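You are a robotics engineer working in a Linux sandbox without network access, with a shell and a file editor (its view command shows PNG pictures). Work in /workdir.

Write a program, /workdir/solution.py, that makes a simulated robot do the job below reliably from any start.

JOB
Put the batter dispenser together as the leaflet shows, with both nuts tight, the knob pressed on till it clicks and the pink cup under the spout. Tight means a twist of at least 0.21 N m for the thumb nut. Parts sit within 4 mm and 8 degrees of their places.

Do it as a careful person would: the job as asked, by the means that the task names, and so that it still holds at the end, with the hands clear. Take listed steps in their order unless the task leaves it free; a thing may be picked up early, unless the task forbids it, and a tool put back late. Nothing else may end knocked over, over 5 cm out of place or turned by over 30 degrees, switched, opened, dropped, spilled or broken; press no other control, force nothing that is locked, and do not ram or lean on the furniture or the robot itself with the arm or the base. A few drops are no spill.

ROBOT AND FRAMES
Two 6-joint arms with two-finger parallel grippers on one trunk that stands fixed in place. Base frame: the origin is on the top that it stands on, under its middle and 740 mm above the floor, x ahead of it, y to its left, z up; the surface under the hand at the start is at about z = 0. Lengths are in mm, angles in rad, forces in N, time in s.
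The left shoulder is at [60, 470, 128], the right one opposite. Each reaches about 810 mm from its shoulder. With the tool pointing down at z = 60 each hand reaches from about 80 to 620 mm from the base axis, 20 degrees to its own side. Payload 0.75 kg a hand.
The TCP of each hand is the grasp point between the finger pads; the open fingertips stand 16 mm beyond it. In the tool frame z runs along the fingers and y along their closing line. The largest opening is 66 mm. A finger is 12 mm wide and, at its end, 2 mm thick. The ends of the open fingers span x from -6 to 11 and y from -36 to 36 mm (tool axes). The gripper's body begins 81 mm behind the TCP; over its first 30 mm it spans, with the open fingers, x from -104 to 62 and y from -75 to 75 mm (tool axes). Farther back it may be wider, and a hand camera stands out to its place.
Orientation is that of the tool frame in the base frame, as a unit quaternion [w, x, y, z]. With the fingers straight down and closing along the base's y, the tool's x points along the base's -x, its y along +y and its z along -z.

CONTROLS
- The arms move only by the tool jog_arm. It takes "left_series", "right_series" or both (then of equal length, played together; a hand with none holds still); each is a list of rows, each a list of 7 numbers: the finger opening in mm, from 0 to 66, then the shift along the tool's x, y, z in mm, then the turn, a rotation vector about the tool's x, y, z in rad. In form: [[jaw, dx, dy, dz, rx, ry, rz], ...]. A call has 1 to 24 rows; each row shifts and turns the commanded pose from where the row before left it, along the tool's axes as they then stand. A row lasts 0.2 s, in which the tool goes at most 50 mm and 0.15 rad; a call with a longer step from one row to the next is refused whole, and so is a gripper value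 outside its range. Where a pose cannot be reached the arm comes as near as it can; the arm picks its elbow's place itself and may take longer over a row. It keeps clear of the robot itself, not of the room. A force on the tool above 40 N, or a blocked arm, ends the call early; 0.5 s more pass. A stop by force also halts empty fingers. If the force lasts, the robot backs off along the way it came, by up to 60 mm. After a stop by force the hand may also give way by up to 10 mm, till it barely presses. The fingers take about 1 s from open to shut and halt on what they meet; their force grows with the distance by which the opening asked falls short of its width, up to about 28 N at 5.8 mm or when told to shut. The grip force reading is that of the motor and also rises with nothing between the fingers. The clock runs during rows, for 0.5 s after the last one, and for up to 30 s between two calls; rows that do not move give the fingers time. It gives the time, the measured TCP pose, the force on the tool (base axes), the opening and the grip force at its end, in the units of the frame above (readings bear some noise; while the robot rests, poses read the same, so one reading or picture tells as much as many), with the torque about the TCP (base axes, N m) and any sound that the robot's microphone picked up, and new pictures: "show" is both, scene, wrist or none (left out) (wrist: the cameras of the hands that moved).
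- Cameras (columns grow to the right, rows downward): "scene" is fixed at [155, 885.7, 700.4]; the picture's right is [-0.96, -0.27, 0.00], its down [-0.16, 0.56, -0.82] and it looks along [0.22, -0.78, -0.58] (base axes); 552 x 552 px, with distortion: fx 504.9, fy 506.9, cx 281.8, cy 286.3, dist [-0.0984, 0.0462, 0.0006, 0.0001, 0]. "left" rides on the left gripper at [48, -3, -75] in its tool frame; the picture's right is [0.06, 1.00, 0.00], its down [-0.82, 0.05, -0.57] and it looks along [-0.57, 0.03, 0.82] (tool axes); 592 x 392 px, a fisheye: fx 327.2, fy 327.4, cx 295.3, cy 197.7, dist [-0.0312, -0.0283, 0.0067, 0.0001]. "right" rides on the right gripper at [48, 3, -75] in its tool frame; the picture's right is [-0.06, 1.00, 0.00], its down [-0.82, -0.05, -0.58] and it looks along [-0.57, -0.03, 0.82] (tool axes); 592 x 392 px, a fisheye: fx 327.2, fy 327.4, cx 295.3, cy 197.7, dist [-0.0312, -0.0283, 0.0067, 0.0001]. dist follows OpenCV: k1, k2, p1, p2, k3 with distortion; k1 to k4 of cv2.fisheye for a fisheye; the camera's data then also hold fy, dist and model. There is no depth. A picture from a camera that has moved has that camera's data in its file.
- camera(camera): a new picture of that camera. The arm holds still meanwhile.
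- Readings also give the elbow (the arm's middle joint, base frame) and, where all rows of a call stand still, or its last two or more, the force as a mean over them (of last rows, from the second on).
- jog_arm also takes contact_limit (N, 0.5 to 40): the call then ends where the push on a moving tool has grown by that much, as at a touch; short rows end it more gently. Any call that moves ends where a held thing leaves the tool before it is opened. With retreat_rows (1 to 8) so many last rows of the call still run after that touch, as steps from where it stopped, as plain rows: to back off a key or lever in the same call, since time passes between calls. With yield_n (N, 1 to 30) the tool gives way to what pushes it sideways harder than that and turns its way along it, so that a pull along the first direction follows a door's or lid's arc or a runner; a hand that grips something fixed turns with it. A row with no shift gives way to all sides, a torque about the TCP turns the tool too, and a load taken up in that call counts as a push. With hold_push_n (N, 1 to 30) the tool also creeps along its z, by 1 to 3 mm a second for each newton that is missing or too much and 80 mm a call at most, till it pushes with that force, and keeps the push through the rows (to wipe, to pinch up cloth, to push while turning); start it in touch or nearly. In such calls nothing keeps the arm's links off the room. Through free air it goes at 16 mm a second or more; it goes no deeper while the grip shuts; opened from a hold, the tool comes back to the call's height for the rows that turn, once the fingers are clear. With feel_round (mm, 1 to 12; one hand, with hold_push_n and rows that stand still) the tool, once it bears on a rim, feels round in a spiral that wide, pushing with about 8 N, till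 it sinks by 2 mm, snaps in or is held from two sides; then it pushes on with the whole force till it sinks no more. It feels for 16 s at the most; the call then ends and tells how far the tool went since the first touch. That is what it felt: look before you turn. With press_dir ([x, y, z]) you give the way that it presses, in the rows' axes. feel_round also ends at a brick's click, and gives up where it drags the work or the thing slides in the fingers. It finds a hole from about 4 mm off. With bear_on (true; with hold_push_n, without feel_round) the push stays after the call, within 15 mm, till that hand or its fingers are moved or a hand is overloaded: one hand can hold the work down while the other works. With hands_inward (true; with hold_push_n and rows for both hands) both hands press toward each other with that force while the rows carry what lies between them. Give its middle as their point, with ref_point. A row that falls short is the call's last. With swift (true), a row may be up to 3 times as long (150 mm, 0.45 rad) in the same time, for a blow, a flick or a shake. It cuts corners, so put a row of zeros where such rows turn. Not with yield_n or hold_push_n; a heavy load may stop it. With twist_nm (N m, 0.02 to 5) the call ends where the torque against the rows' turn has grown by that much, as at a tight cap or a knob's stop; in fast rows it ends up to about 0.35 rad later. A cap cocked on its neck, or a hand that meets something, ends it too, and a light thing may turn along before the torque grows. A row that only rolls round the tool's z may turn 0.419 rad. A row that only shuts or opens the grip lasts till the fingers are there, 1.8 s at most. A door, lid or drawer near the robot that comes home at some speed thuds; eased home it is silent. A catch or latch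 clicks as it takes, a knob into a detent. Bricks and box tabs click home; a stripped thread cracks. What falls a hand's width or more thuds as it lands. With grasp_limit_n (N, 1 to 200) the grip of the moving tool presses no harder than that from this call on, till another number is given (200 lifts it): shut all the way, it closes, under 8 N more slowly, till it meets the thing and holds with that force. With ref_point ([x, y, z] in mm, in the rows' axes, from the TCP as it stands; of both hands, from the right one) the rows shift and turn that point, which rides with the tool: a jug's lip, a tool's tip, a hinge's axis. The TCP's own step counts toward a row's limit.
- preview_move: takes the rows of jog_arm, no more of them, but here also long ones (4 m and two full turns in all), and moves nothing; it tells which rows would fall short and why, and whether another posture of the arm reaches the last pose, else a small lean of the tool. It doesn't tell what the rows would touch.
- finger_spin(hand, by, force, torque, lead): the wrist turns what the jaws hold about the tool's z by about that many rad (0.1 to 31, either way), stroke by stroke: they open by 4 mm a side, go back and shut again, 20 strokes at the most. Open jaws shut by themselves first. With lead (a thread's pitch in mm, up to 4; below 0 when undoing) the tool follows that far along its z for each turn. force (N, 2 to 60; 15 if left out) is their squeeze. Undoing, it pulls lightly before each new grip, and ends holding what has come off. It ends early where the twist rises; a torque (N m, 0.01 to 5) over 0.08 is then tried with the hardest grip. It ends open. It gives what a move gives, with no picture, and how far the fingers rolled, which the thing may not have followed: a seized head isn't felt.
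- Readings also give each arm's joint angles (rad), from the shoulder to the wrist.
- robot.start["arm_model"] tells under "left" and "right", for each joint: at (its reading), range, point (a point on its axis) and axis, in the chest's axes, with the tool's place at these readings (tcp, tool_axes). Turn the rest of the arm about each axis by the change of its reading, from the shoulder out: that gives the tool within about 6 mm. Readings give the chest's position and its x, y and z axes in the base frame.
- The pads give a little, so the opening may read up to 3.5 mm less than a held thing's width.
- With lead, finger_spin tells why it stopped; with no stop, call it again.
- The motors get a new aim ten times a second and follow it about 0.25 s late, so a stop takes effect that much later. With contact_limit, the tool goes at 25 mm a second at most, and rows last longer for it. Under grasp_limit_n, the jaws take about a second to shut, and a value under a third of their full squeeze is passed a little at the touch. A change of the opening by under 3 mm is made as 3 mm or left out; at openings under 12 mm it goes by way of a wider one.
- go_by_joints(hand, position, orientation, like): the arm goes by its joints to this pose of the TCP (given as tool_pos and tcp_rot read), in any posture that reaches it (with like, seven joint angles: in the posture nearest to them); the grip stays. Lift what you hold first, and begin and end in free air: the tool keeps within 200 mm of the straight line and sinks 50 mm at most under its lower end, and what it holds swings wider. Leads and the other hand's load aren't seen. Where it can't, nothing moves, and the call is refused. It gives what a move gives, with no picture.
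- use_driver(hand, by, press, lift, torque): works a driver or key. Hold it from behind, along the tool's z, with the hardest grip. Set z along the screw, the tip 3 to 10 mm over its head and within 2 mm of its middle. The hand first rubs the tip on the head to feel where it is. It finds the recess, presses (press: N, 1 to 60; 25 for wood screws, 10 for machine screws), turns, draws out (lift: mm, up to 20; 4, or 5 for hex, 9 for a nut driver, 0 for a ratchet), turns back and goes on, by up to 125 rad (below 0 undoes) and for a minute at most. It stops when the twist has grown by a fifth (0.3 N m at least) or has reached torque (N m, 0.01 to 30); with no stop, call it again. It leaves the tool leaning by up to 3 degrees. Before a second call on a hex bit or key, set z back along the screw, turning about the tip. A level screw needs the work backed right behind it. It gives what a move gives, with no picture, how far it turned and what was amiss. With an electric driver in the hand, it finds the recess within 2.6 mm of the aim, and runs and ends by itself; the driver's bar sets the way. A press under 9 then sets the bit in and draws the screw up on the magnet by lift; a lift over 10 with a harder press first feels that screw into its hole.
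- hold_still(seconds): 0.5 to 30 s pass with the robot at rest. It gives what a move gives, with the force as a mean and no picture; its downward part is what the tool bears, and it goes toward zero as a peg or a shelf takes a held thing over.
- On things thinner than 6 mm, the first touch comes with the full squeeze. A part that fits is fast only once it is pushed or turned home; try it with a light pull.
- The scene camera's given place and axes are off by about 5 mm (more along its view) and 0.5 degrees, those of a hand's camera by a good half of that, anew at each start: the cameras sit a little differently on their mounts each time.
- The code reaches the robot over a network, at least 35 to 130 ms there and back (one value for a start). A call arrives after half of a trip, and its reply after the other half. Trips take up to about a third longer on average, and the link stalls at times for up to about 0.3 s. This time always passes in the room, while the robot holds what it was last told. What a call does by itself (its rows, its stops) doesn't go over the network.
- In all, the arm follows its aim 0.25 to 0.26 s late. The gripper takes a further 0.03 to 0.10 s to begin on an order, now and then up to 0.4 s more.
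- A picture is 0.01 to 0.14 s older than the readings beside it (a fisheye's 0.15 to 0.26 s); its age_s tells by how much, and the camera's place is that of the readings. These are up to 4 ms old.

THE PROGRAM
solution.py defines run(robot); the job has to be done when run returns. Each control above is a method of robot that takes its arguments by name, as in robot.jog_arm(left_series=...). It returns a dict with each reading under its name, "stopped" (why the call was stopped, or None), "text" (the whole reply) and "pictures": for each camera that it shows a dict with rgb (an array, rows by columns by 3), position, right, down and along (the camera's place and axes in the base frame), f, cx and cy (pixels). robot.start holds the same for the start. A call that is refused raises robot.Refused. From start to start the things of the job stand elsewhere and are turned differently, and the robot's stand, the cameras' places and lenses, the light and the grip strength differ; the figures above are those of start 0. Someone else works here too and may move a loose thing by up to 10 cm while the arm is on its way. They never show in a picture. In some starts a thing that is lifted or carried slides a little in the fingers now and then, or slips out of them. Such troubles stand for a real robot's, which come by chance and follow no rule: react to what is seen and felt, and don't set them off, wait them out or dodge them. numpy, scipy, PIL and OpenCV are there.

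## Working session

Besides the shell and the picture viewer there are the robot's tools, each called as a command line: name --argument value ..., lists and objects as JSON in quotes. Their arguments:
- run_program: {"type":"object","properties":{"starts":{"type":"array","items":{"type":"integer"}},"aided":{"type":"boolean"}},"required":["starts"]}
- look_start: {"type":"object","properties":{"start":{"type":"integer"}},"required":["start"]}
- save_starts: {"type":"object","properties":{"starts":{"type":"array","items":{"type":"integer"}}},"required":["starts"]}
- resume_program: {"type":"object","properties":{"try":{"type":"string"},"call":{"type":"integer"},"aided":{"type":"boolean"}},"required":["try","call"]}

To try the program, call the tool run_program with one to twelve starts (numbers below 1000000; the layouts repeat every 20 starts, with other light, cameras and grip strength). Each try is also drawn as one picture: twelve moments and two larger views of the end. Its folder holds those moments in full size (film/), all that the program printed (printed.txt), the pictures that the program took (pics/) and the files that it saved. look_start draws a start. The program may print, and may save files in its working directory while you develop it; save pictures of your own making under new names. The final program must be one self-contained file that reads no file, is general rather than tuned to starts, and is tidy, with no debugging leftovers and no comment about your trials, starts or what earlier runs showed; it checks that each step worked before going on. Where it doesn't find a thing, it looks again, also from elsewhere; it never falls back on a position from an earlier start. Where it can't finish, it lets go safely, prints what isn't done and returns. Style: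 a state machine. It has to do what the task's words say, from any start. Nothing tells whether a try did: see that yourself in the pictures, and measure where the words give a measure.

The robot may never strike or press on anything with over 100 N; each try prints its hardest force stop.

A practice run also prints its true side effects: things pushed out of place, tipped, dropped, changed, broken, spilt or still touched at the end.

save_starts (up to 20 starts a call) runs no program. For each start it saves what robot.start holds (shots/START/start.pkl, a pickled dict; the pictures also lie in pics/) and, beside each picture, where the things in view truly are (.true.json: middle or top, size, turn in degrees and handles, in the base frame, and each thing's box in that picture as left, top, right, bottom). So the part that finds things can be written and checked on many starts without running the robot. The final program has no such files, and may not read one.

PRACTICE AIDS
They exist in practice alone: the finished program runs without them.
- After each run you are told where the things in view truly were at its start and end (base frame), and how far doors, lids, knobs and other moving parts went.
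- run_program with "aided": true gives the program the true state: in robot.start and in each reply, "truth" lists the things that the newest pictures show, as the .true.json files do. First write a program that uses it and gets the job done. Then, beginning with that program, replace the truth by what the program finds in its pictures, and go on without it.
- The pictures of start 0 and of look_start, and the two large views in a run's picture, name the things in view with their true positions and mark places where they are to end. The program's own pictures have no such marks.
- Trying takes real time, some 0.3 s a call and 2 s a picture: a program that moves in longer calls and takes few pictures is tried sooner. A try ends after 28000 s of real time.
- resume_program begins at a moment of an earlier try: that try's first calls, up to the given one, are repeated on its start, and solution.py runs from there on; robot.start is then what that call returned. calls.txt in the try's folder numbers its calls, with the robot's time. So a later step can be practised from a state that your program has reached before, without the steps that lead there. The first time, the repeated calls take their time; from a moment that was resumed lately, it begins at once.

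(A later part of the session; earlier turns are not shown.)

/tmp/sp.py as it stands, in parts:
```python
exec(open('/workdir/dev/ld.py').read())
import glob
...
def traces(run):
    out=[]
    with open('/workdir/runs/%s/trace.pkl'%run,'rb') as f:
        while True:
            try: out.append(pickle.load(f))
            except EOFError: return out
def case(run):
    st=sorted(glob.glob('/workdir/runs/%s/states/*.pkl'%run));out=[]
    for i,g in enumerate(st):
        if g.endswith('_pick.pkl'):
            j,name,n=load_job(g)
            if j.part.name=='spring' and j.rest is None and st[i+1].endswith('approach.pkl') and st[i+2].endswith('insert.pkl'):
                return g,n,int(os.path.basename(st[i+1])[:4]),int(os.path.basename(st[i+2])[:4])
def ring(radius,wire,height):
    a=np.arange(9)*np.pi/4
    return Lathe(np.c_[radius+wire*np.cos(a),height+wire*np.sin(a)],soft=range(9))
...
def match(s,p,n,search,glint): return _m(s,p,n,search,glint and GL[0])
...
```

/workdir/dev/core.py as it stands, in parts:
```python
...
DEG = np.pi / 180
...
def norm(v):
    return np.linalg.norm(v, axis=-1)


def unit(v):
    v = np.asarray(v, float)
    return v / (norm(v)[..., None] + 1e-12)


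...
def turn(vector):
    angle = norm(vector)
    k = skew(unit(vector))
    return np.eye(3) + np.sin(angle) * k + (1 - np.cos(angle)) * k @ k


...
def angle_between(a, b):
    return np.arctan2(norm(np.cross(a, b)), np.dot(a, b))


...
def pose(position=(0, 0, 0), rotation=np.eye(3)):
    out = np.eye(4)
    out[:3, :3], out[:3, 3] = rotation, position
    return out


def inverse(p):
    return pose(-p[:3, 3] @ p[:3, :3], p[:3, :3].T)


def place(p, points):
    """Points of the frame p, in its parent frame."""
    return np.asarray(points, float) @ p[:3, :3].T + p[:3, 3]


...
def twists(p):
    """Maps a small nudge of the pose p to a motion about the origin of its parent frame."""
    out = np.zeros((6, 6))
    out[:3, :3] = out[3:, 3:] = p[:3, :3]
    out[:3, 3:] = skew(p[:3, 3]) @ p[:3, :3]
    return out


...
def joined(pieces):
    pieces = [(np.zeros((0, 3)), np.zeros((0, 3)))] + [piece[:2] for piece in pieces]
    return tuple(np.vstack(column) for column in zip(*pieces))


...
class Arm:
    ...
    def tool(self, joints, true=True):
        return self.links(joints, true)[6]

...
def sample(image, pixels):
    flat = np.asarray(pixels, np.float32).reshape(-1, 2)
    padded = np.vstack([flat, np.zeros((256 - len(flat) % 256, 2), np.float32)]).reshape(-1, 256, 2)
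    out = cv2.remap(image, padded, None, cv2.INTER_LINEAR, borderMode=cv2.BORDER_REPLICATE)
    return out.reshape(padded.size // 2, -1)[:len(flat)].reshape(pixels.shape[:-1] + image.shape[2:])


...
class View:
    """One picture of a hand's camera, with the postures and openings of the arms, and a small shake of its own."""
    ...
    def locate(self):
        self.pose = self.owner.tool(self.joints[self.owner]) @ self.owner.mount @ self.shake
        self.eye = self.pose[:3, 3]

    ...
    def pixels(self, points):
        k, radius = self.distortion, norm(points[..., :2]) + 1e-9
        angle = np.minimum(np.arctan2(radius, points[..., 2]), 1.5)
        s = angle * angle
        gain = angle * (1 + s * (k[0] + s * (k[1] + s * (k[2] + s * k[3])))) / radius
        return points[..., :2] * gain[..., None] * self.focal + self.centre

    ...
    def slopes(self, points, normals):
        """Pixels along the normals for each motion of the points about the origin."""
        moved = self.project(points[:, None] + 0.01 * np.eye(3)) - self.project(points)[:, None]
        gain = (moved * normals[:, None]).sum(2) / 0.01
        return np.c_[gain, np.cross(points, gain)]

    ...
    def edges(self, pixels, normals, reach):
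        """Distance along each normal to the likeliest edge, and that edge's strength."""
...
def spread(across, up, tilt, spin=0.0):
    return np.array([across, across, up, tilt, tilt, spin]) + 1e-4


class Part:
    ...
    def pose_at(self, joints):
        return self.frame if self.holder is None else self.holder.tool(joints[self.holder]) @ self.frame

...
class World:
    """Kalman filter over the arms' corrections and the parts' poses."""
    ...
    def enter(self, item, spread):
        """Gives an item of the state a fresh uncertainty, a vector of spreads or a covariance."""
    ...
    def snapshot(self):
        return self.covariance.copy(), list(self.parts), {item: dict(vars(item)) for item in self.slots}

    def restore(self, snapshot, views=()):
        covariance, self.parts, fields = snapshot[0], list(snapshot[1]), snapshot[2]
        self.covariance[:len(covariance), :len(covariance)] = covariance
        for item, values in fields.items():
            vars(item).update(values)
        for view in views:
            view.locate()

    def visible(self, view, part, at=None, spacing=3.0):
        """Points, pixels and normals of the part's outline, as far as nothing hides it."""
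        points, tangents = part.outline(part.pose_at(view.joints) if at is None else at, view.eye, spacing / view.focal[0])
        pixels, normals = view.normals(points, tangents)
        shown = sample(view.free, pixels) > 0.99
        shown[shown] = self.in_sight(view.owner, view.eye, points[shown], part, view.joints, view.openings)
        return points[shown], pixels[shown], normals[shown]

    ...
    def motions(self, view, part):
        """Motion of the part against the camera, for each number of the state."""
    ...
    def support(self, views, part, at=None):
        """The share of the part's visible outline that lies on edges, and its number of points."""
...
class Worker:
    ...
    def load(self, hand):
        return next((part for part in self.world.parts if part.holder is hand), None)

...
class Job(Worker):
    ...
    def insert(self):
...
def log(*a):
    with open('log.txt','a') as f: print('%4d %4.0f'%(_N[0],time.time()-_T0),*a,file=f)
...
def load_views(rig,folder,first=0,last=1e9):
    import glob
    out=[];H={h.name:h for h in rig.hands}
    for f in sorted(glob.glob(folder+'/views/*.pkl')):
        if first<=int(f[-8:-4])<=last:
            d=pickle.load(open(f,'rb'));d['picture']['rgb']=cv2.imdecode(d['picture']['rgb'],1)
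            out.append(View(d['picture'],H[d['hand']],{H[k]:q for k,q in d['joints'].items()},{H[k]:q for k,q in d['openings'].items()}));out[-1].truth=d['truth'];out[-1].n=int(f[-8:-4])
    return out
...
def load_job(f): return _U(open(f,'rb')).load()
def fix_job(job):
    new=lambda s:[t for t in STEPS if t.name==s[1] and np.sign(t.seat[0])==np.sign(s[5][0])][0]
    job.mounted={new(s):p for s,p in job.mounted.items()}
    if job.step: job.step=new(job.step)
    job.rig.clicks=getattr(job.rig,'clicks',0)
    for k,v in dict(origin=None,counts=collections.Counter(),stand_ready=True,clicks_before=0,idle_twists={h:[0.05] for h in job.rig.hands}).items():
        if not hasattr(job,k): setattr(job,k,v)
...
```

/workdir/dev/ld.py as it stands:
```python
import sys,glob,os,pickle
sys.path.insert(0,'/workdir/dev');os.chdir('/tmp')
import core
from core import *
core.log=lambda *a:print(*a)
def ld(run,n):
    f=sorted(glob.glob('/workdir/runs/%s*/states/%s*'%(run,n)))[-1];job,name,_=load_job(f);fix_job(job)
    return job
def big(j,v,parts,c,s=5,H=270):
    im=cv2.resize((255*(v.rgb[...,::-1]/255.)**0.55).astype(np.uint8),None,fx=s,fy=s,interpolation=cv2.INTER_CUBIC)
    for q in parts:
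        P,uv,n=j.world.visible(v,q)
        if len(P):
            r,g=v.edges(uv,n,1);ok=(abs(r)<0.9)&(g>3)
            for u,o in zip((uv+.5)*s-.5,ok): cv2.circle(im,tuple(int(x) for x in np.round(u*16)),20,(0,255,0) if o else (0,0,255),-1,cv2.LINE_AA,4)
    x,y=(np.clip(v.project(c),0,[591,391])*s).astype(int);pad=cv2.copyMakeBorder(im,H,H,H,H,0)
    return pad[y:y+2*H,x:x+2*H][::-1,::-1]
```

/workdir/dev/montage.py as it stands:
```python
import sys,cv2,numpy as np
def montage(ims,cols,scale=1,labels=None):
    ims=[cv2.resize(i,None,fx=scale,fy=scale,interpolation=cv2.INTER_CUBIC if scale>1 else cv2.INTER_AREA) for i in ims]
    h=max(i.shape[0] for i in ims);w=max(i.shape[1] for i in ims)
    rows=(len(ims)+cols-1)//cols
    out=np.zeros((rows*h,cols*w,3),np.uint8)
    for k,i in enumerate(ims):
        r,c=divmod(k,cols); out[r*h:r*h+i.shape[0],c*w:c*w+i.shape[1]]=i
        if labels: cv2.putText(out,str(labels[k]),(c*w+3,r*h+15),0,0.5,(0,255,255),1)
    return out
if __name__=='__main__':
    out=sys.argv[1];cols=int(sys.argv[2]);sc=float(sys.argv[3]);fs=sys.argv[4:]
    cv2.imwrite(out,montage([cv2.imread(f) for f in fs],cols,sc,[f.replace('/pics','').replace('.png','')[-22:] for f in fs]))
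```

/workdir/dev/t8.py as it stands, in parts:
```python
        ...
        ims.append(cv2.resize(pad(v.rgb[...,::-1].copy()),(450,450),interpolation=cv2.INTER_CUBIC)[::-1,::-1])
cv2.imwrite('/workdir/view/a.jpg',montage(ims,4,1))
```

```bash
cd /workdir; cat > /tmp/sp2.py <<'EOF'
exec(open('/tmp/sp.py').read().split("def ring(")[0])
sys.path.insert(0,'/workdir/dev')
from montage import montage
ims=[]
for run in ['037_start140','037_start143','037_start144','037_start145','037_start146','037_start154']:
    g,a,b,e=case(run);j,_,_=load_job(glob.glob('/workdir/runs/%s/states/%04d_insert.pkl'%(run,e))[0]);fix_job(j)
    V=load_views(j.rig,'/workdir/runs/'+run,a+1,e)
    for v in V[-2:]:
        v.locate()
        c=place(j.part.pose_at(v.joints),j.part.middle)
        s=6 if v.owner is j.part.holder else 9
        im=big(j,v,[],c,s,300).copy()
        tr=[t for t in v.truth if 'spring' in t['name']]
        cv2.putText(im,run+' '+str([ (t['turn_deg'] if 'turn_deg' in t else t) for t in tr])[:40],(5,20),0,0.6,(0,255,255),1)
        ims.append(im)
    print(run,tr,angle_between(j.plan.hold[:3,2],-Z)/DEG)
cv2.imwrite('/workdir/view/a.jpg',montage(ims,4,0.8))
EOF
OMP_NUM_THREADS=1 python3 /tmp/sp2.py
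```

```text
037_start140 [{'name': 'valve spring', 'centre': [320.0, 2.0, 292.0], 'size': [15.0, 16.0, 28.0], 'yaw': 94.0, 'tilt': 2, 'foot_top_z': [278.0, 306.0]}] 19.999999999928747
037_start143 [{'name': 'valve spring', 'centre': [320.0, 19.0, 289.0], 'size': [15.0, 16.0, 28.0], 'yaw': -65.0, 'tilt': 0, 'foot_top_z': [275.0, 303.0]}] 29.99999999992217
037_start144 [{'name': 'valve spring', 'centre': [331.0, -3.0, 292.0], 'size': [15.0, 16.0, 28.0], 'yaw': 53.0, 'tilt': 1, 'foot_top_z': [278.0, 307.0]}] 19.99999999993985
037_start145 [{'name': 'valve spring', 'centre': [302.0, -36.0, 292.0], 'size': [15.0, 16.0, 28.0], 'yaw': -13.0, 'tilt': 1, 'foot_top_z': [278.0, 306.0]}] 29.99999999990496
037_start146 [{'name': 'valve spring', 'centre': [364.0, 17.0, 293.0], 'size': [15.0, 16.0, 28.0], 'yaw': 176.0, 'tilt': 2, 'foot_top_z': [279.0, 307.0]}] 29.999999999935223
037_start154 [{'name': 'valve spring', 'centre': [281.0, -15.0, 293.0], 'size': [15.0, 16.0, 28.0], 'yaw': 134.0, 'tilt': 1, 'foot_top_z': [279.0, 307.0]}] 29.999999999932683
```

View /workdir/view/a.jpg

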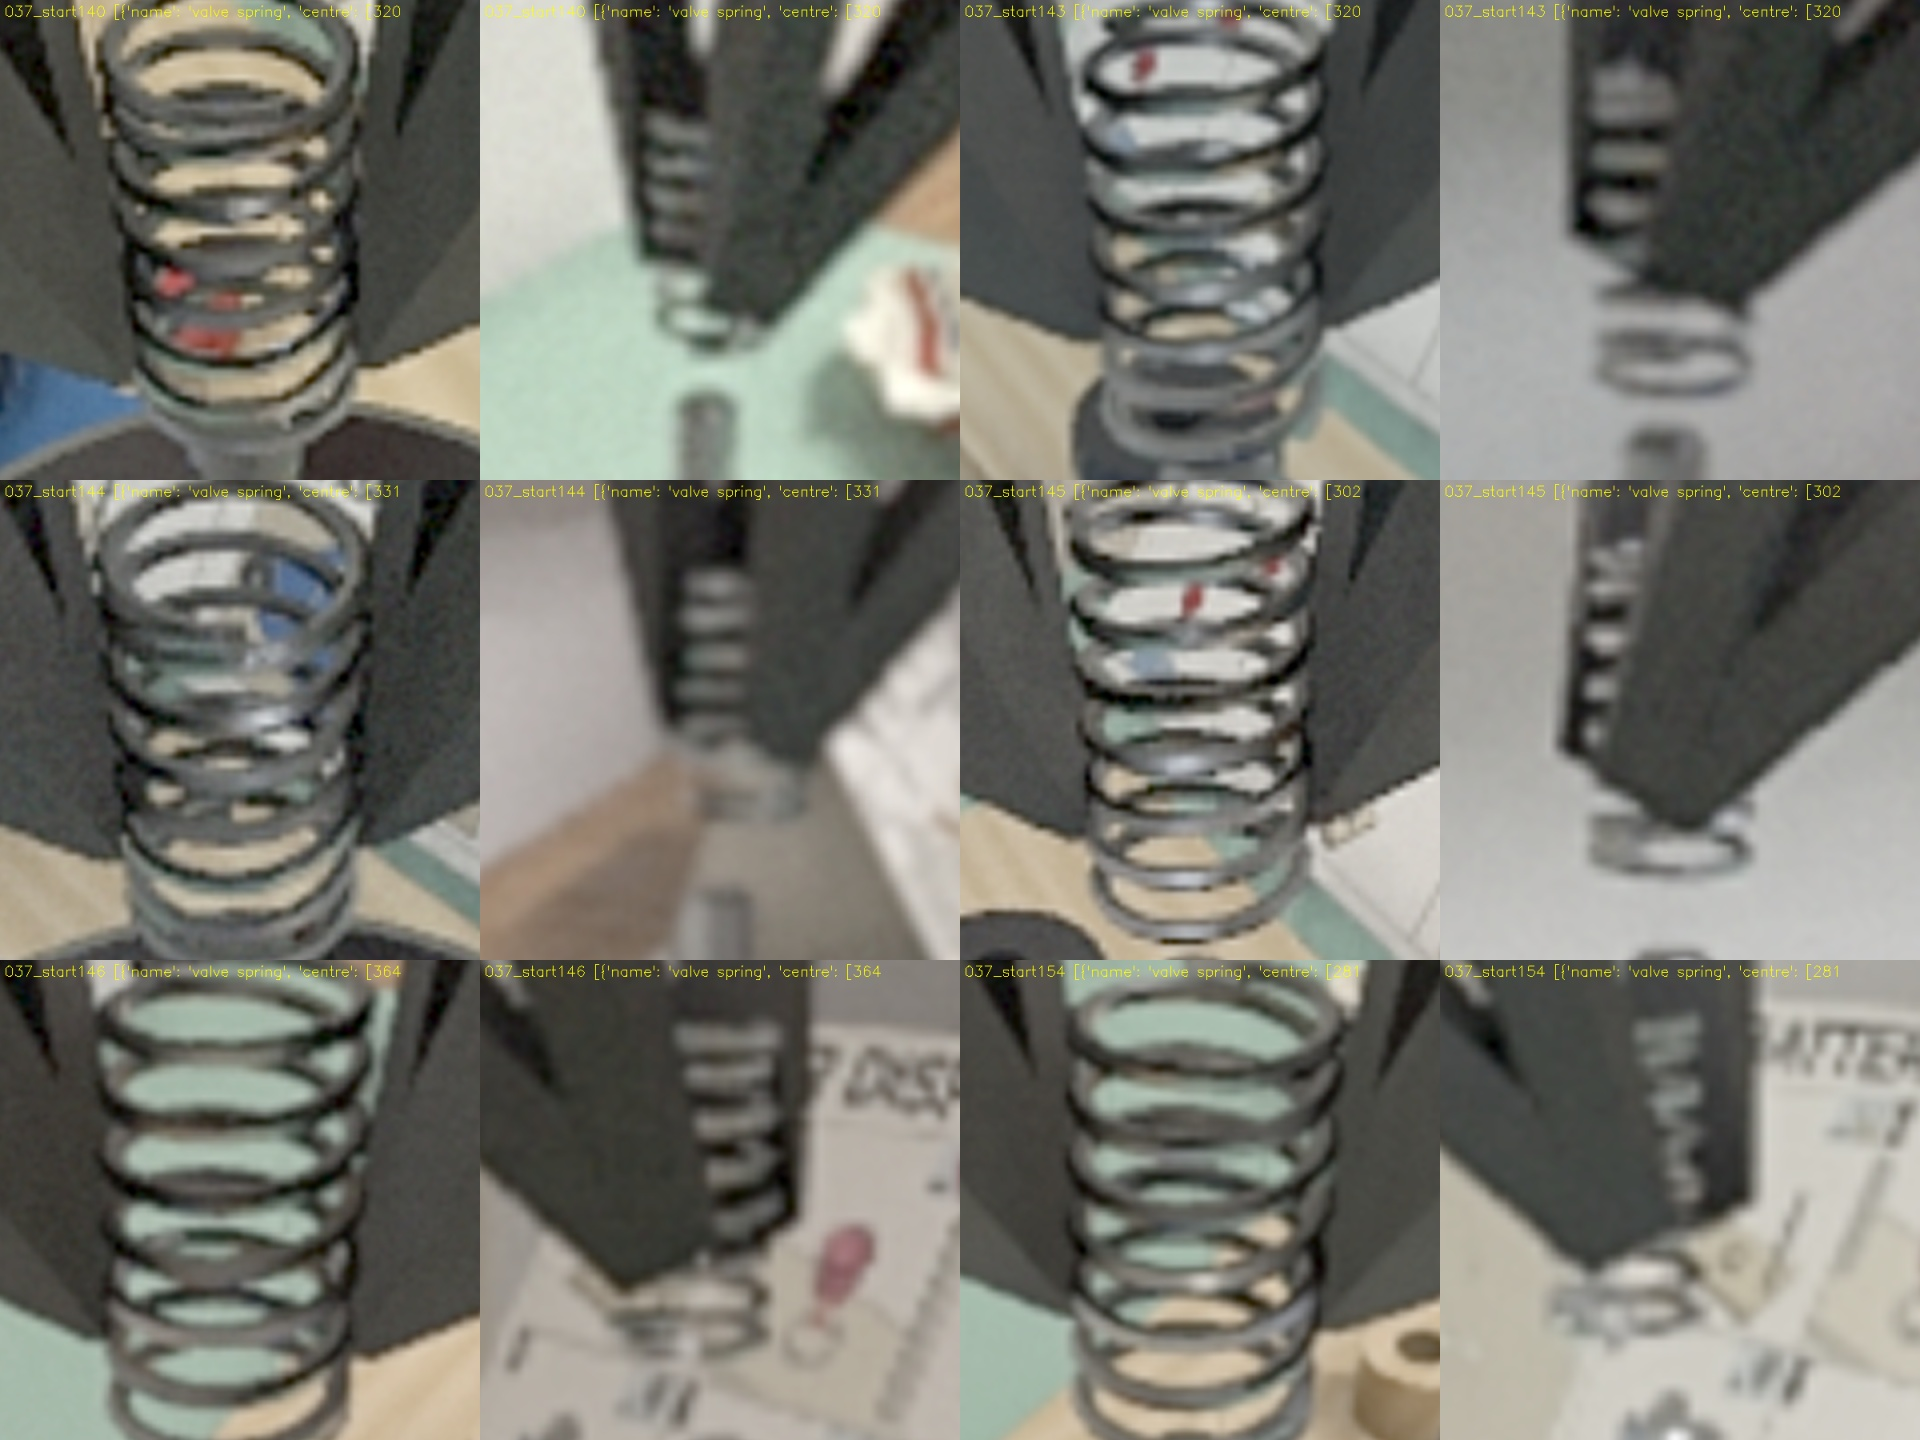

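```bash
cd /workdir; cat > /tmp/sp3.py <<'EOF'
exec(open('/tmp/sp.py').read().split("def ring(")[0])
from scipy.optimize import minimize
# collect own-camera views of the held spring with the state just after the grasp
runs=[os.path.basename(r) for p in ('030','031','032','033','034','036','037') for r in sorted(glob.glob('/workdir/runs/%s_*'%p))]
out=[]
for run in runs:
    if not os.path.exists('/workdir/runs/%s/trace.pkl'%run): continue
    try: c=case(run)
    except Exception as ex: print(run,ex);continue
    if c: out.append((run,c));print(run,c[1:],flush=True)
pickle.dump(out,open('/tmp/spcases.pkl','wb'))
EOF
OMP_NUM_THREADS=1 python3 /tmp/sp3.py | wc -l; grep -n "def fix_job" -A25 dev/core.py | head -60; grep -n "def load_views" -A22 dev/core.py
```

```text
23
2499:def fix_job(job):
2500-    new=lambda s:[t for t in STEPS if t.name==s[1] and np.sign(t.seat[0])==np.sign(s[5][0])][0]
2501-    job.mounted={new(s):p for s,p in job.mounted.items()}
2502-    if job.step: job.step=new(job.step)
2503-    job.rig.clicks=getattr(job.rig,'clicks',0)
2504-    for k,v in dict(origin=None,counts=collections.Counter(),stand_ready=True,clicks_before=0,idle_twists={h:[0.05] for h in job.rig.hands}).items():
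2505-        if not hasattr(job,k): setattr(job,k,v)
2506-_play=Rig.play
2507-def _pl(s,tracks,stride=35.0,rest=1,**o):
2508-    b={h:(h.joints,h.command,h.drift.copy()) for h in tracks}
2509-    try: _play(s,tracks,stride,rest,**o)
2510-    finally:
2511-        r=s.robot.last
2512-        with open('trace.pkl','ab') as f:
2513-            for h in tracks: pickle.dump(dict(n=_N[0],hand=h.name,q0=b[h][0],c0=b[h][1],drift=b[h][2],q=h.joints,c=h.command,stride=stride,rest=rest,f=r[h.name+'_wrist_force'],t=r[h.name+'_ft_torque'],
2514-                load=next((p.name for p in s.world.parts if p.holder is h),None),text=r['text'] if _N[0]%40==0 else None,keys=list(r) if _N[0]%40==0 else None),f)
2515-Rig.play=_pl
2457:def load_views(rig,folder,first=0,last=1e9):
2458-    import glob
2459-    out=[];H={h.name:h for h in rig.hands}
2460-    for f in sorted(glob.glob(folder+'/views/*.pkl')):
2461-        if first<=int(f[-8:-4])<=last:
2462-            d=pickle.load(open(f,'rb'));d['picture']['rgb']=cv2.imdecode(d['picture']['rgb'],1)
2463-            out.append(View(d['picture'],H[d['hand']],{H[k]:q for k,q in d['joints'].items()},{H[k]:q for k,q in d['openings'].items()}));out[-1].truth=d['truth'];out[-1].n=int(f[-8:-4])
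2464-    return out
2465-def dev_run(robot,stop_at=None,patch=None):
2466-    """runs the state machine, saving the job before each state; /workdir/dev/resume.txt names a saved one"""
2467-    spy=Spy(robot);f='/workdir/dev/resume.txt'
2468-    if robot.start['time_s']>1:
2469-        job,name,_N[0]=load_job(open(f).read().strip());job.rig.robot=spy;state=getattr(job,name)
2470-        for p in job.stock+[job.board]:
2471-            q=Part(p.name);p.grip,p.solids,p.skin=q.grip,q.solids,q.skin
2472-        fix_job(job)
2473-    else: job=Job(spy);state=job.survey
2474-    os.makedirs('states',exist_ok=True)
2475-    while state:
2476-        job.rig.robot=None;pickle.dump((job,state.__name__,_N[0]),open('states/%04d_%s.pkl'%(_N[0],state.__name__),'wb'));job.rig.robot=spy
2477-        log('STATE',state.__name__,job.step and job.step.label)
2478-        if stop_at and stop_at(job,state.__name__): break
2479-        state=job.advance(state) if hasattr(job,'advance') else state()
```

```bash
cd /workdir; cat > /tmp/sp4.py <<'EOF'
exec(open('/tmp/sp.py').read().split("def ring(")[0])
from scipy.optimize import minimize
cases=pickle.load(open('/tmp/spcases.pkl','rb'))
D=[]
for run,(g,a,b,e) in cases:
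    j,_,_=load_job(glob.glob('/workdir/runs/%s/states/%04d_approach.pkl'%(run,b))[0]);fix_job(j)
    V=load_views(j.rig,'/workdir/runs/'+run,b,b)
    if not V: continue
    v=V[0];v.locate();at=j.part.pose_at(v.joints)
    tr=[t for t in v.truth if 'spring' in t['name']]
    if not tr: continue
    # frame spun to the true yaw
    x=at[:3,0];at=at@pose(0*Z,turn(Z*(tr[0]['yaw']*DEG-np.arctan2(x[1],x[0]))))
    D.append(dict(run=run,rgb=v.rgb,cam=inverse(v.pose)@at,f=v.focal,c=v.centre,k=v.distortion,free=v.free,tilt=tr[0]['tilt']))
pickle.dump(D,open('/tmp/spD.pkl','wb'));print(len(D))
EOF
OMP_NUM_THREADS=1 python3 /tmp/sp4.py
cat > /tmp/sp5.py <<'EOF'
exec(open('/workdir/dev/ld.py').read())
from scipy.optimize import minimize
from montage import montage
D=pickle.load(open('/tmp/spD.pkl','rb'))
class V: pixels=View.pixels
for d in D:
    v=V();v.distortion,v.focal,v.centre=d['k'],d['f'],d['c'];d['v']=v
    d['g']=cv2.GaussianBlur(np.log(d['rgb'].astype(np.float32).mean(2)+10),(0,0),0.6)
    d['dog']=cv2.GaussianBlur(d['g'],(0,0),0.9)-cv2.GaussianBlur(d['g'],(0,0),3.5)
def curve(P):
    R,z0,z1,a,b,N,ph=P
    t=np.linspace(0,1,300);u=np.linspace(0,2*np.pi,50,endpoint=False)
    h=np.c_[R*np.cos(ph+2*np.pi*N*t),R*np.sin(ph+2*np.pi*N*t),a+(b-a)*t]
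    return np.vstack([h]+[np.c_[R*np.cos(u),R*np.sin(u),z+0*u] for z in (z0,z1)])
def frame(d,x): return d['cam']@pose(14*Z)@pose(x[:3],turn(np.r_[x[3:5]*0.05,x[5]*0.3]))@pose(-14*Z)
def cost(d,x,C):
    uv=d['v'].pixels(place(frame(d,x),C))
    return sample(d['dog'],uv).mean()+1e-4*(x[:5]**2).sum()
def fitpose(d,C,x0):
    r=minimize(lambda x:cost(d,x,C),x0,method='Powell',options=dict(xtol=.03,ftol=1e-4,maxfev=900));return r.fun,r.x
if __name__=='__main__':
  for N in (5,5.5,6,6.5,7,-6):
    P=[6.7,1.35,26.6,1.35,26.6,N,0];C=curve(P);res=[]
    for d in D[-10:]:
        best=min((fitpose(d,C,np.r_[0,0,dz,0,0,ph/0.3]) for ph in np.arange(6)*np.pi/3 for dz in (0,)),key=lambda r:r[0])
        res.append((best[0],(best[1][5]*0.3/DEG)%360))
    print(N,np.mean(res,0)[0].round(4),np.array(res)[:,1].round(),flush=True)
EOF
OMP_NUM_THREADS=1 python3 /tmp/sp5.py
```

```text
23
5 -0.1147 [237. 144.  96. 262. 239. 333. 357. 195.   7.  27.]
5.5 -0.1473 [ 56. 138.  84. 125. 298. 102. 178.  75.  93. 172.]
6 -0.1675 [296. 304. 226. 314. 286. 268.  70. 334. 283. 300.]
6.5 -0.1537 [180. 131. 132. 331. 160. 192.  85. 238. 143. 146.]
7 -0.1124 [192. 320. 286. 109. 237. 297.  62. 262.  16.  48.]
-6 -0.1412 [229. 228. 350. 330. 318. 138. 196. 150. 255.  32.]
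```

```bash
cd /workdir; cat > /tmp/sp6.py <<'EOF'
exec(open('/tmp/sp5.py').read().split("if __name__")[0])
P=np.array([6.7,1.35,26.6,1.35,26.6,6,300*DEG])
def fit5(d,C,x0):
    r=minimize(lambda x:cost(d,np.r_[x,0],C),x0,method='Powell',options=dict(xtol=.02,ftol=1e-5,maxfev=900));return r.fun,r.x
C=curve(P)
X5=[min((fit5(d,C,np.r_[dx,0,dz,0,0]) for dx in (-3,0,3) for dz in (-1.5,0,1.5)),key=lambda r:r[0])[1] for d in D]
for it in range(5):
    def tot(p):
        C=curve(np.r_[p[0],1.35,26.6,p[1:]]);return np.mean([cost(d,np.r_[x,0],C) for d,x in zip(D,X5)])
    r=minimize(tot,np.r_[P[0],P[3:]],method='Nelder-Mead',options=dict(initial_simplex=np.r_[P[0],P[3:]]+np.vstack([np.zeros(5),np.diag([.2,.4,.4,.1,.3])])))
    P=np.r_[r.x[0],1.35,26.6,r.x[1:]];C=curve(P)
    R=[min([fit5(d,C,x)]+[fit5(d,C,x+np.r_[np.random.normal(0,1.5,3),0,0]) for _ in range(3)],key=lambda r:r[0]) for d,x in zip(D,X5)];X5=[r[1] for r in R]
    print(P.round(2),P[-1]/DEG,np.mean([r[0] for r in R]),flush=True)
ims=[]
for d,x,r in zip(D,X5,R):
    print(d['run'],round(r[0],3),x.round(1))
    s=5;im=cv2.resize((255*(d['rgb'][...,::-1]/255.)**0.55).astype(np.uint8),None,fx=s,fy=s,interpolation=cv2.INTER_CUBIC)
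    uv=d['v'].pixels(place(frame(d,np.r_[x,0]),C))
    for u in (uv+.5)*s-.5: cv2.circle(im,tuple(int(x) for x in np.round(u*16)),16,(0,255,255),-1,cv2.LINE_AA,4)
    cx,cy=(uv.mean(0)*s).astype(int);ims.append(cv2.copyMakeBorder(im,300,300,300,300,0)[cy:cy+600,cx+120:cx+480][::-1,::-1])
cv2.imwrite('/workdir/view/a.jpg',montage(ims[-10:],5,1))
pickle.dump((P,X5),open('/tmp/spP.pkl','wb'))
EOF
OMP_NUM_THREADS=1 python3 /tmp/sp6.py
```

```text
[ 6.8  1.4 26.6  1.5 26.6  6.   5.2] 299.54368877016697 -0.17202688769264735
[ 6.8  1.4 26.6  1.7 26.6  6.   5.2] 300.46468104195446 -0.17582413085277332
[ 6.9  1.4 26.6  1.8 26.7  6.1  5.3] 301.55607863791636 -0.1782722408856404
[ 6.9  1.4 26.6  1.9 26.7  6.1  5.3] 303.37666320044036 -0.1795722847036496
[ 6.9  1.4 26.6  1.9 26.7  6.1  5.3] 303.37666320044036 -0.17972041414205886
031_start41 -0.129 [ 0.2  0.1  0.4 -0.9  1.1]
031_start47 -0.193 [-0.7 -0.8  1.4 -0.2  1. ]
031_start49 -0.125 [ 0.8 -0.1  0.1 -0.1  1.2]
032_start67 -0.175 [ 2.3 -3.2  3.8 -0.5 -1.1]
033_start80 -0.169 [-1.1  0.6  1.7  0.7  1. ]
033_start87 -0.168 [ 0.3  0.5 -0.3 -1.2  0.1]
033_start90 -0.159 [ 0.1  0.6  1.6  0.2 -0.2]
034_start104 -0.135 [-3.   0.3  2.4 -0.1  0.7]
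034_start119 -0.185 [-1.1  0.4  1.4  0.5  0.8]
036_start121 -0.214 [-1.   0.4  1.6  0.5  0.6]
036_start122 -0.207 [-3.9 -0.1  3.7  0.9  0.6]
036_start127 -0.205 [ 1.1 -2.   2.  -0.5 -0.2]
036_start128 -0.185 [-0.6 -0.6  1.1 -0.1  0.5]
036_start129 -0.167 [-0.8 -0.9  1.4 -0.   0.6]
036_start132 -0.183 [ 0.2  1.9  1.2  0.5 -0.3]
036_start133 -0.098 [-1.9  0.1 -0.9 -0.9 -2.1]
036_start139 -0.174 [-2.7  1.2  3.5  0.4  0.6]
037_start140 -0.257 [-0.5  0.1  1.8  0.6  0.6]
037_start143 -0.185 [ 1.  -1.1  2.6 -0.6 -0.3]
037_start144 -0.161 [-3.4  0.1  2.4 -0.   0.4]
037_start145 -0.186 [-0.6 -3.6  2.6 -0.7 -0.1]
037_start146 -0.252 [ 1.2 -2.3  0.8 -0.7 -0.4]
037_start154 -0.225 [ 4.  -0.7  1.3  0.2 -0.8]
```

View /workdir/view/a.jpg

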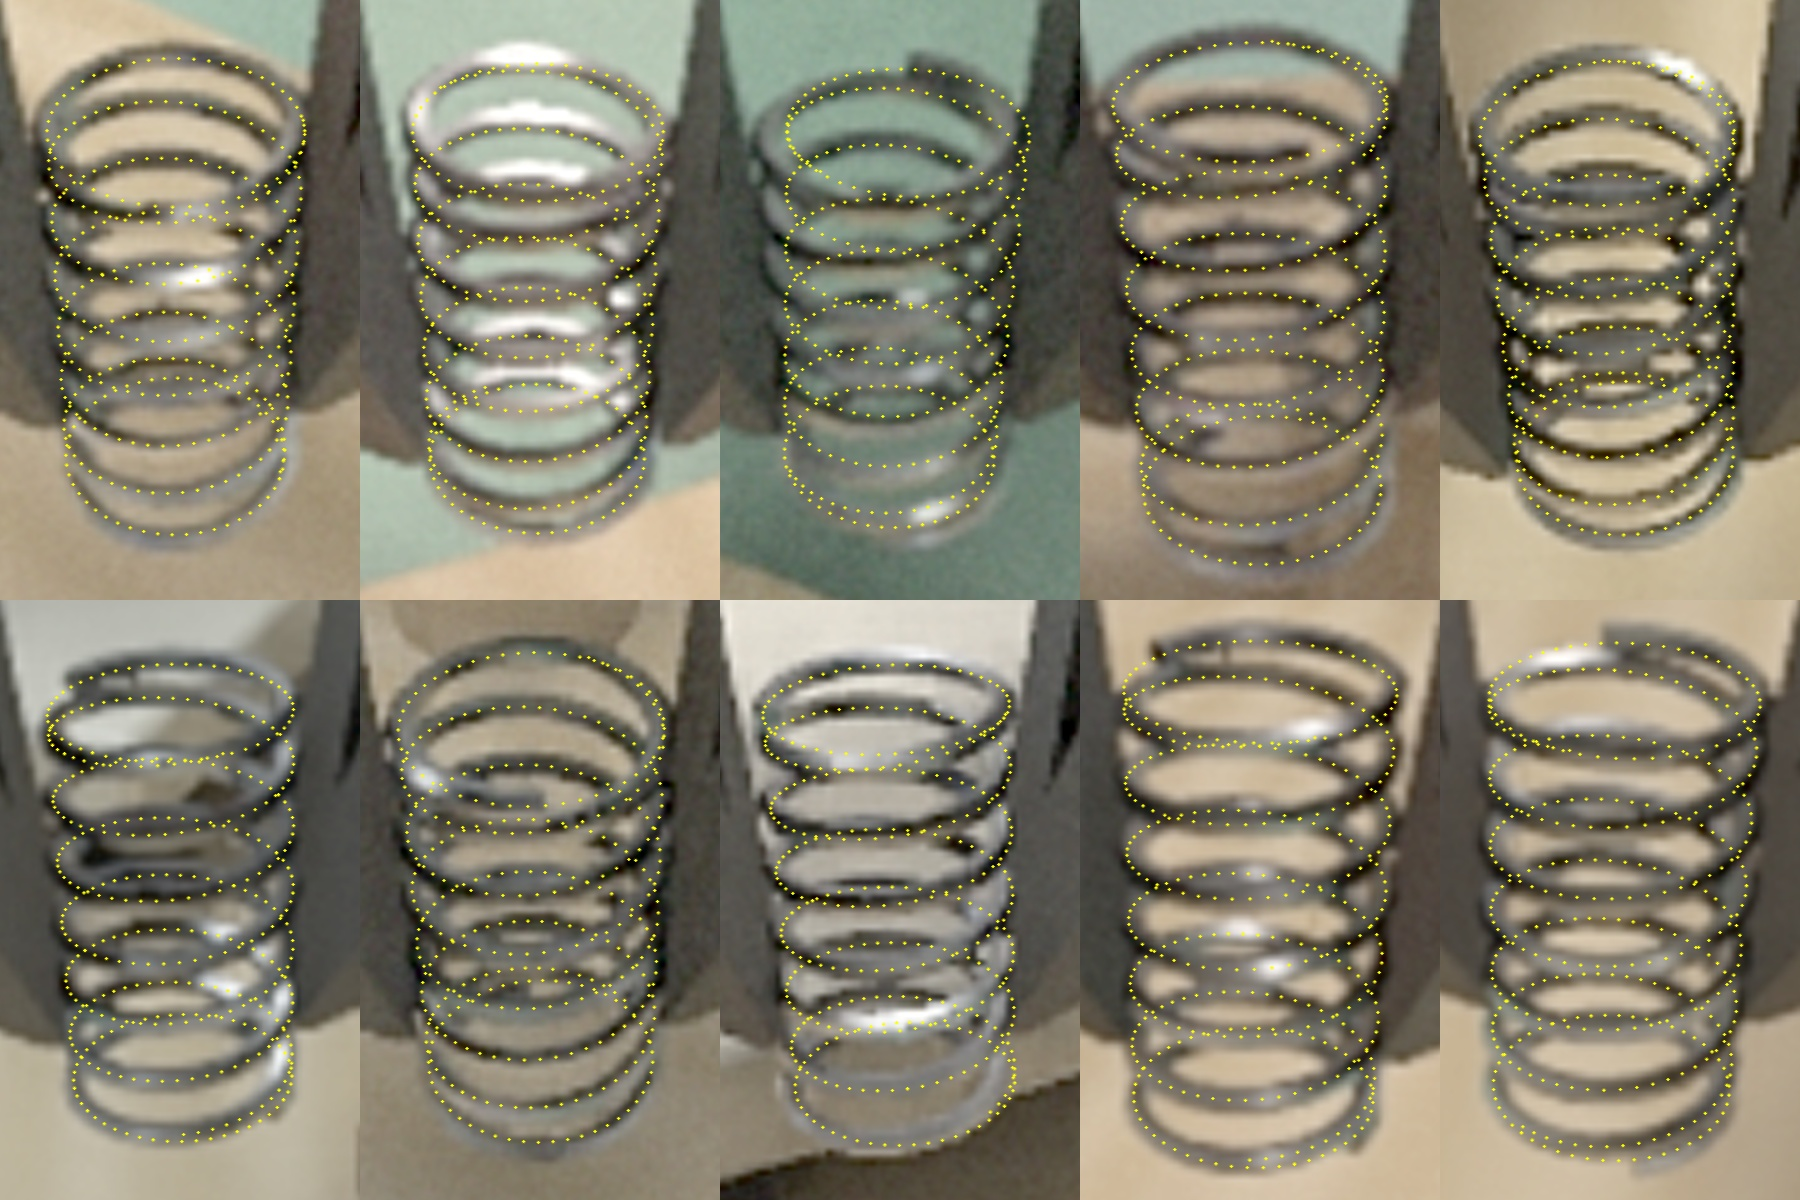

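```bash
cd /workdir; cat > /tmp/sp7.py <<'EOF'
exec(open('/tmp/sp.py').read().split("def ring(")[0])
from scipy.optimize import minimize
from montage import montage
class Wire:
    def __init__(self, curve, radius):
        self.curve, self.radius, self.tangents = curve, radius, unit(np.gradient(curve, axis=0))
    def outline(self, eye, step):
        some = slice(None, None, max(int(step / 0.3), 1))
        points, tangents = self.curve[some], self.tangents[some]
        out = self.radius * unit(np.cross(tangents, eye - points))
        return joined([(points + out, tangents), (points - out, tangents)])
    def hides(self, points, eye):
        apart, nearest = cKDTree(unit(self.curve - eye)).query(unit(points - eye))
        return apart * norm(self.curve[nearest] - eye) < 0.9 * self.radius
def coil(R,w,T,e,zc,ph=0,z0=0.7):
    t=np.linspace(0,T,900)
    return [Wire(np.c_[R*np.cos(2*np.pi*t+ph),R*np.sin(2*np.pi*t+ph),np.interp(t,[0,e,T-e,T],[z0,zc,28-zc,28-z0])],w)]
cases=pickle.load(open('/tmp/spcases.pkl','rb'))
_e=World.edge_terms
def edge_terms(self, view, parts, reach, search):
        rows = []
        for part in parts:
            points, pixels, normals = self.visible(view, part)
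            if len(points) < 8:
                continue
            if search:
                miss, weight = view.match(pixels, normals, search, part.name == "spring" and not isinstance(part.solids[0],Wire))
            else:
                miss, strength = view.edges(pixels, normals, reach)
                weight = strength / (strength + 8) / reach ** 2 / (1 + len(points) / 120)
            motion = np.c_[self.motions(view, part), -twists(view.pose)]
            rows.append((view.slopes(points, normals), motion, miss, weight))
        return rows
World.edge_terms=edge_terms
if __name__=='__main__':
    P0,X5=pickle.load(open('/tmp/spP.pkl','rb'));S=[]
    for (run,(g,a,b,e)),x in zip(cases,X5):
        j,_,_=load_job(glob.glob('/workdir/runs/%s/states/%04d_approach.pkl'%(run,b))[0]);fix_job(j)
        v=load_views(j.rig,'/workdir/runs/'+run,b,b)[0];v.locate();p=j.part;at=p.pose_at(v.joints)
        tr=[t for t in v.truth if 'spring' in t['name']]
        at=at@pose(0*Z,turn(Z*(tr[0]['yaw']*DEG-np.arctan2(at[1,0],at[0,0]))))
        at=at@pose(14*Z)@pose(x[:3],turn(np.r_[x[3:5]*0.05,0]))@pose(-14*Z)
        w=World();w.enter(p.holder,p.holder.SPREAD*1e-3)
        S.append([run,w,p,v,inverse(p.holder.tool(v.joints[p.holder]))@at])
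    def score(P,keep=False,show=False):
        out=[];ims=[]
        for s in S:
            run,w,p,v,f=s;p.solids=coil(*P);sn=w.snapshot()
            w.put(p,f,spread(2,2,.03,.001),p.holder);w.fit([v],[p],(2,1.5,1,1));out.append(w.support([v],p)[0])
            if keep: s[4]=p.frame
            if show: ims.append(big(type('J',(),dict(world=w)),v,[p],place(p.pose_at(v.joints),p.middle),5,300)[:,120:480])
            w.restore(sn,[v])
        if show: cv2.imwrite('/workdir/view/a.jpg',montage(ims[-10:],5,1));print(np.round(out,2))
        return np.mean(out)
    for T,e,zc in ((7.5,1,2.1),(7,.75,1.8),(7.5,.75,1.8),(8,1,2.1),(7,.5,1.4)):
        # keep the phase of the middle of the wire
        mid=303.4*DEG+2*np.pi*6.1/2
        print(T,e,zc,[round(score([6.8,.7,T,e,zc,mid-np.pi*T+d]),3) for d in (-.4,0,.4)],((mid-np.pi*T)/DEG)%360,flush=True)
    P=np.array([6.8,.7,7.5,1,2.1,mid-np.pi*7.5,.7]);st=np.array([.15,.05,.1,.15,.25,.25,.2]);best=score(P,True)
    for it in range(4):
        for i in range(7):
            for sg in (1,-1):
                Q=P.copy();Q[i]+=sg*st[i]
                if i==2: Q[5]-=np.pi*sg*st[i]
                sc=score(Q)
                if sc>best: P,best=Q,sc;break
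        best=score(P,True);print(P.round(2).tolist(),best,flush=True);st*=.8
    score(P,show=True)
EOF
time OMP_NUM_THREADS=1 python3 /tmp/sp7.py
```

```text
7.5 1 2.1 [np.float64(0.624), np.float64(0.611), np.float64(0.584)] 51.400000000000055
7 0.75 1.8 [np.float64(0.588), np.float64(0.582), np.float64(0.57)] 141.39999999999995
7.5 0.75 1.8 [np.float64(0.684), np.float64(0.653), np.float64(0.608)] 51.400000000000055
8 1 2.1 [np.float64(0.621), np.float64(0.595), np.float64(0.516)] 321.4
7 0.5 1.4 [np.float64(0.701), np.float64(0.673), np.float64(0.628)] 141.39999999999995
[6.95, 0.75, 7.6, 1.0, 2.35, 0.58, 0.5] 0.6436452887592875
[6.83, 0.71, 7.6, 1.0, 2.15, 0.38, 0.34] 0.6661004594679638
[6.83, 0.68, 7.6, 0.9, 1.99, 0.22, 0.21] 0.6918958764653448
[6.91, 0.68, 7.6, 0.9, 1.99, 0.09, 0.21] 0.697245308953036
[0.6 0.7 0.7 0.7 0.6 0.7 0.6 0.7 0.7 0.7 0.7 0.7 0.8 0.7 0.6 0.6 0.7 0.8 0.7 0.7 0.7 0.7 0.7]
real	0m29.753s
user	0m29.204s
sys	0m0.527s
```

View /workdir/view/a.jpg

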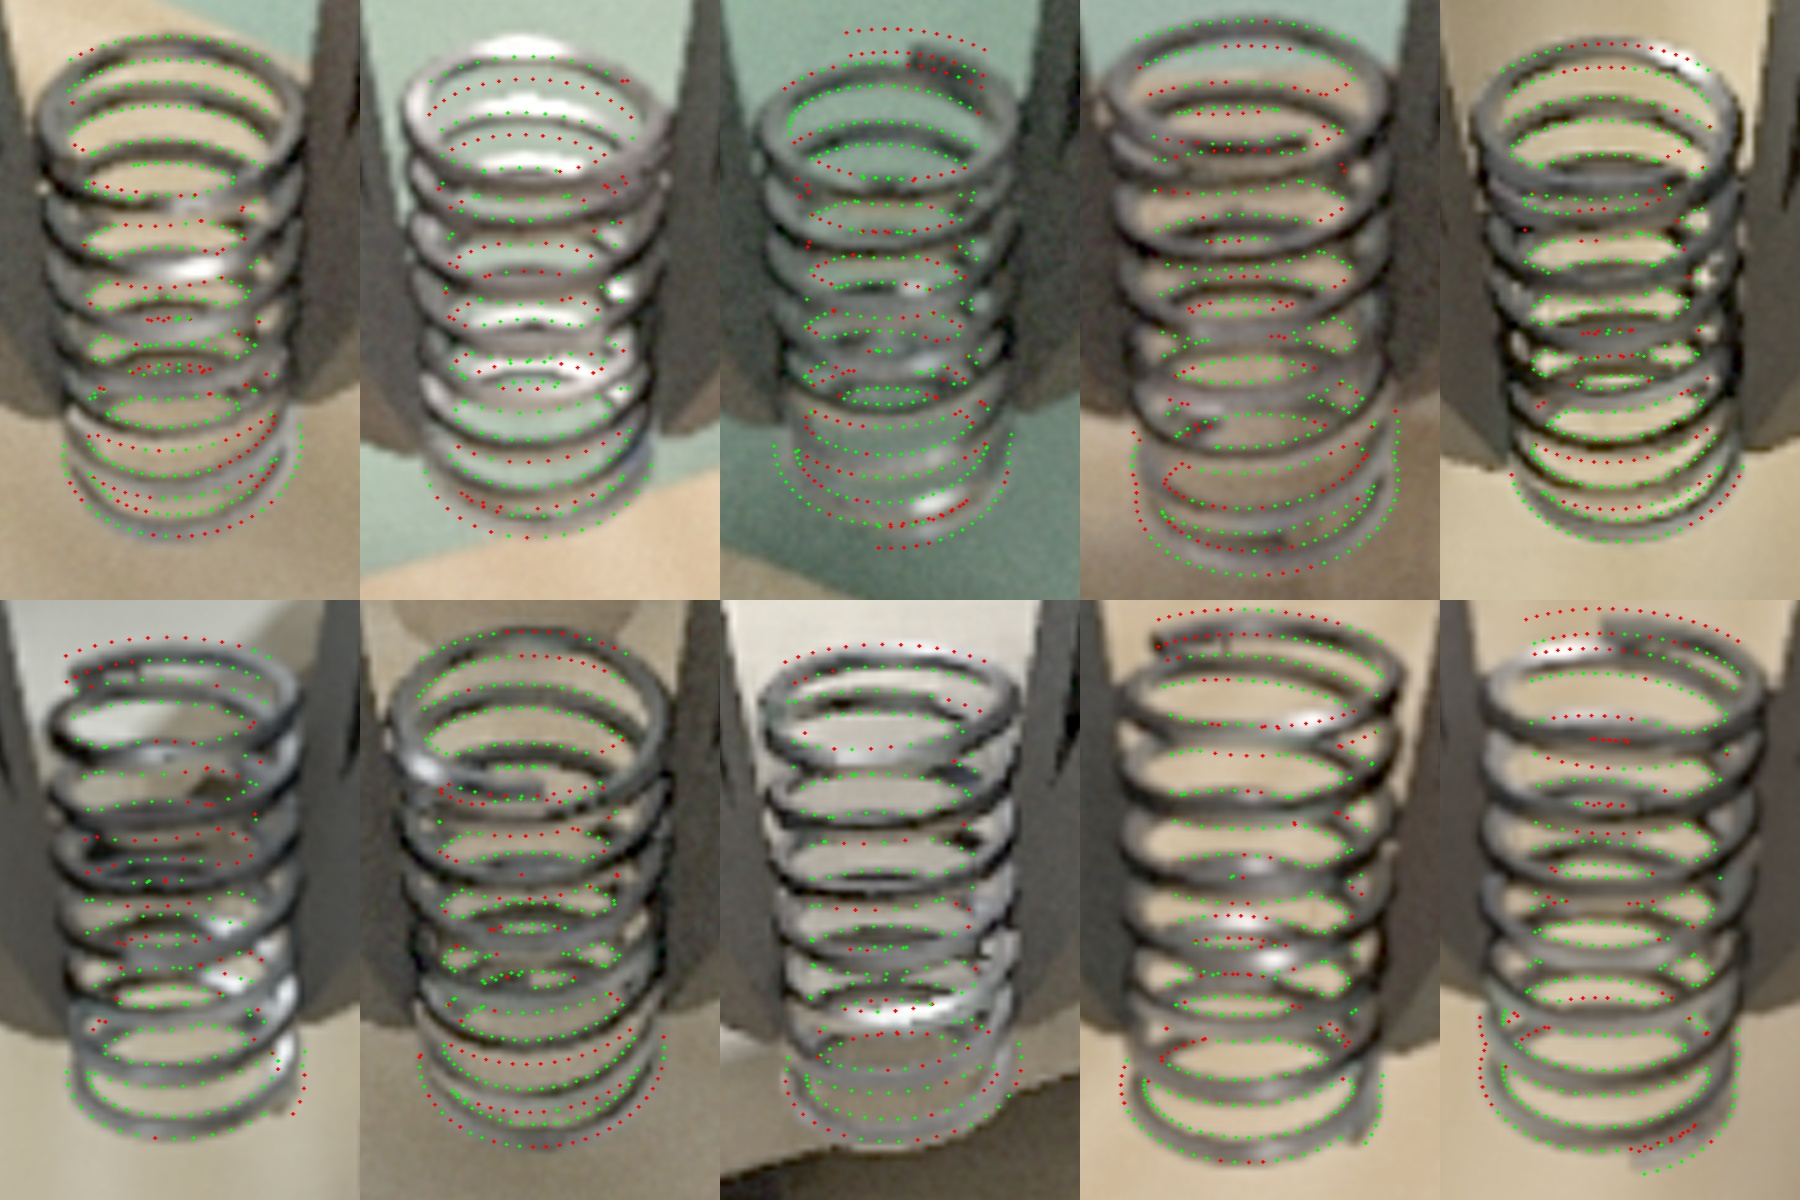

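```bash
cd /workdir; python3 - <<'EOF'
s=open('/tmp/sp7.py').read()
a,b=s.split("    for T,e,zc in ((7.5,1,2.1)")
a=a.replace("spread(2,2,.03,.001)","spread(2,2,.03,.03)")
b='''    res=[]
    for e,zc,z0 in itertools.product((.5,.62,.75,1),(0,.5,1,1.5,2),(.7,)):
        res.append((score([6.8,.7,7.5,e,z0+zc,0,z0]),e,zc,z0))
    res.sort(reverse=True);print(np.array(res[:8]).round(3).tolist())
    _,e,zc,z0=res[0]
    P=np.array([6.8,.7,7.5,e,z0+zc,0,z0]);st=np.array([.15,.05,.1,.1,.2,.1,.2]);best=score(P,True)
    for it in range(6):
        for i in (0,1,3,4,6):
            for sg in (1,-1):
                Q=P.copy();Q[i]+=sg*st[i]
                sc=score(Q)
                if sc>best: P,best=Q,sc;break
        best=score(P,True);print(P.round(2).tolist(),best,flush=True);st*=.8
    score(P,show=True)
    pickle.dump([s[4] for s in S],open('/tmp/spF.pkl','wb'))
'''
open('/tmp/sp7.py','w').write(a+b)
EOF
time OMP_NUM_THREADS=1 python3 /tmp/sp7.py
```

```text
[[0.712, 0.62, 0.0, 0.7], [0.708, 0.62, 0.5, 0.7], [0.696, 0.75, 1.0, 0.7], [0.692, 0.5, 0.0, 0.7], [0.689, 0.75, 0.5, 0.7], [0.636, 1.0, 2.0, 0.7], [0.629, 1.0, 1.5, 0.7], [0.615, 0.75, 0.0, 0.7]]
[6.95, 0.7, 7.5, 0.62, 0.7, 0.0, 0.9] 0.7341169422058182
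[7.07, 0.7, 7.5, 0.62, 0.7, 0.0, 0.74] 0.7417447619558163
[6.97, 0.7, 7.5, 0.62, 0.7, 0.0, 0.61] 0.7485197579367597
[6.97, 0.7, 7.5, 0.62, 0.6, 0.0, 0.61] 0.7527430505659062
[6.91, 0.7, 7.5, 0.58, 0.52, 0.0, 0.69] 0.75447884466156
[6.96, 0.72, 7.5, 0.58, 0.52, 0.0, 0.69] 0.7580352604724179
[0.7 0.8 0.8 0.7 0.7 0.7 0.6 0.7 0.8 0.8 0.8 0.8 0.8 0.8 0.6 0.7 0.8 0.8 0.8 0.8 0.7 0.9 0.8]
real	0m33.390s
user	0m32.747s
sys	0m0.619s
```

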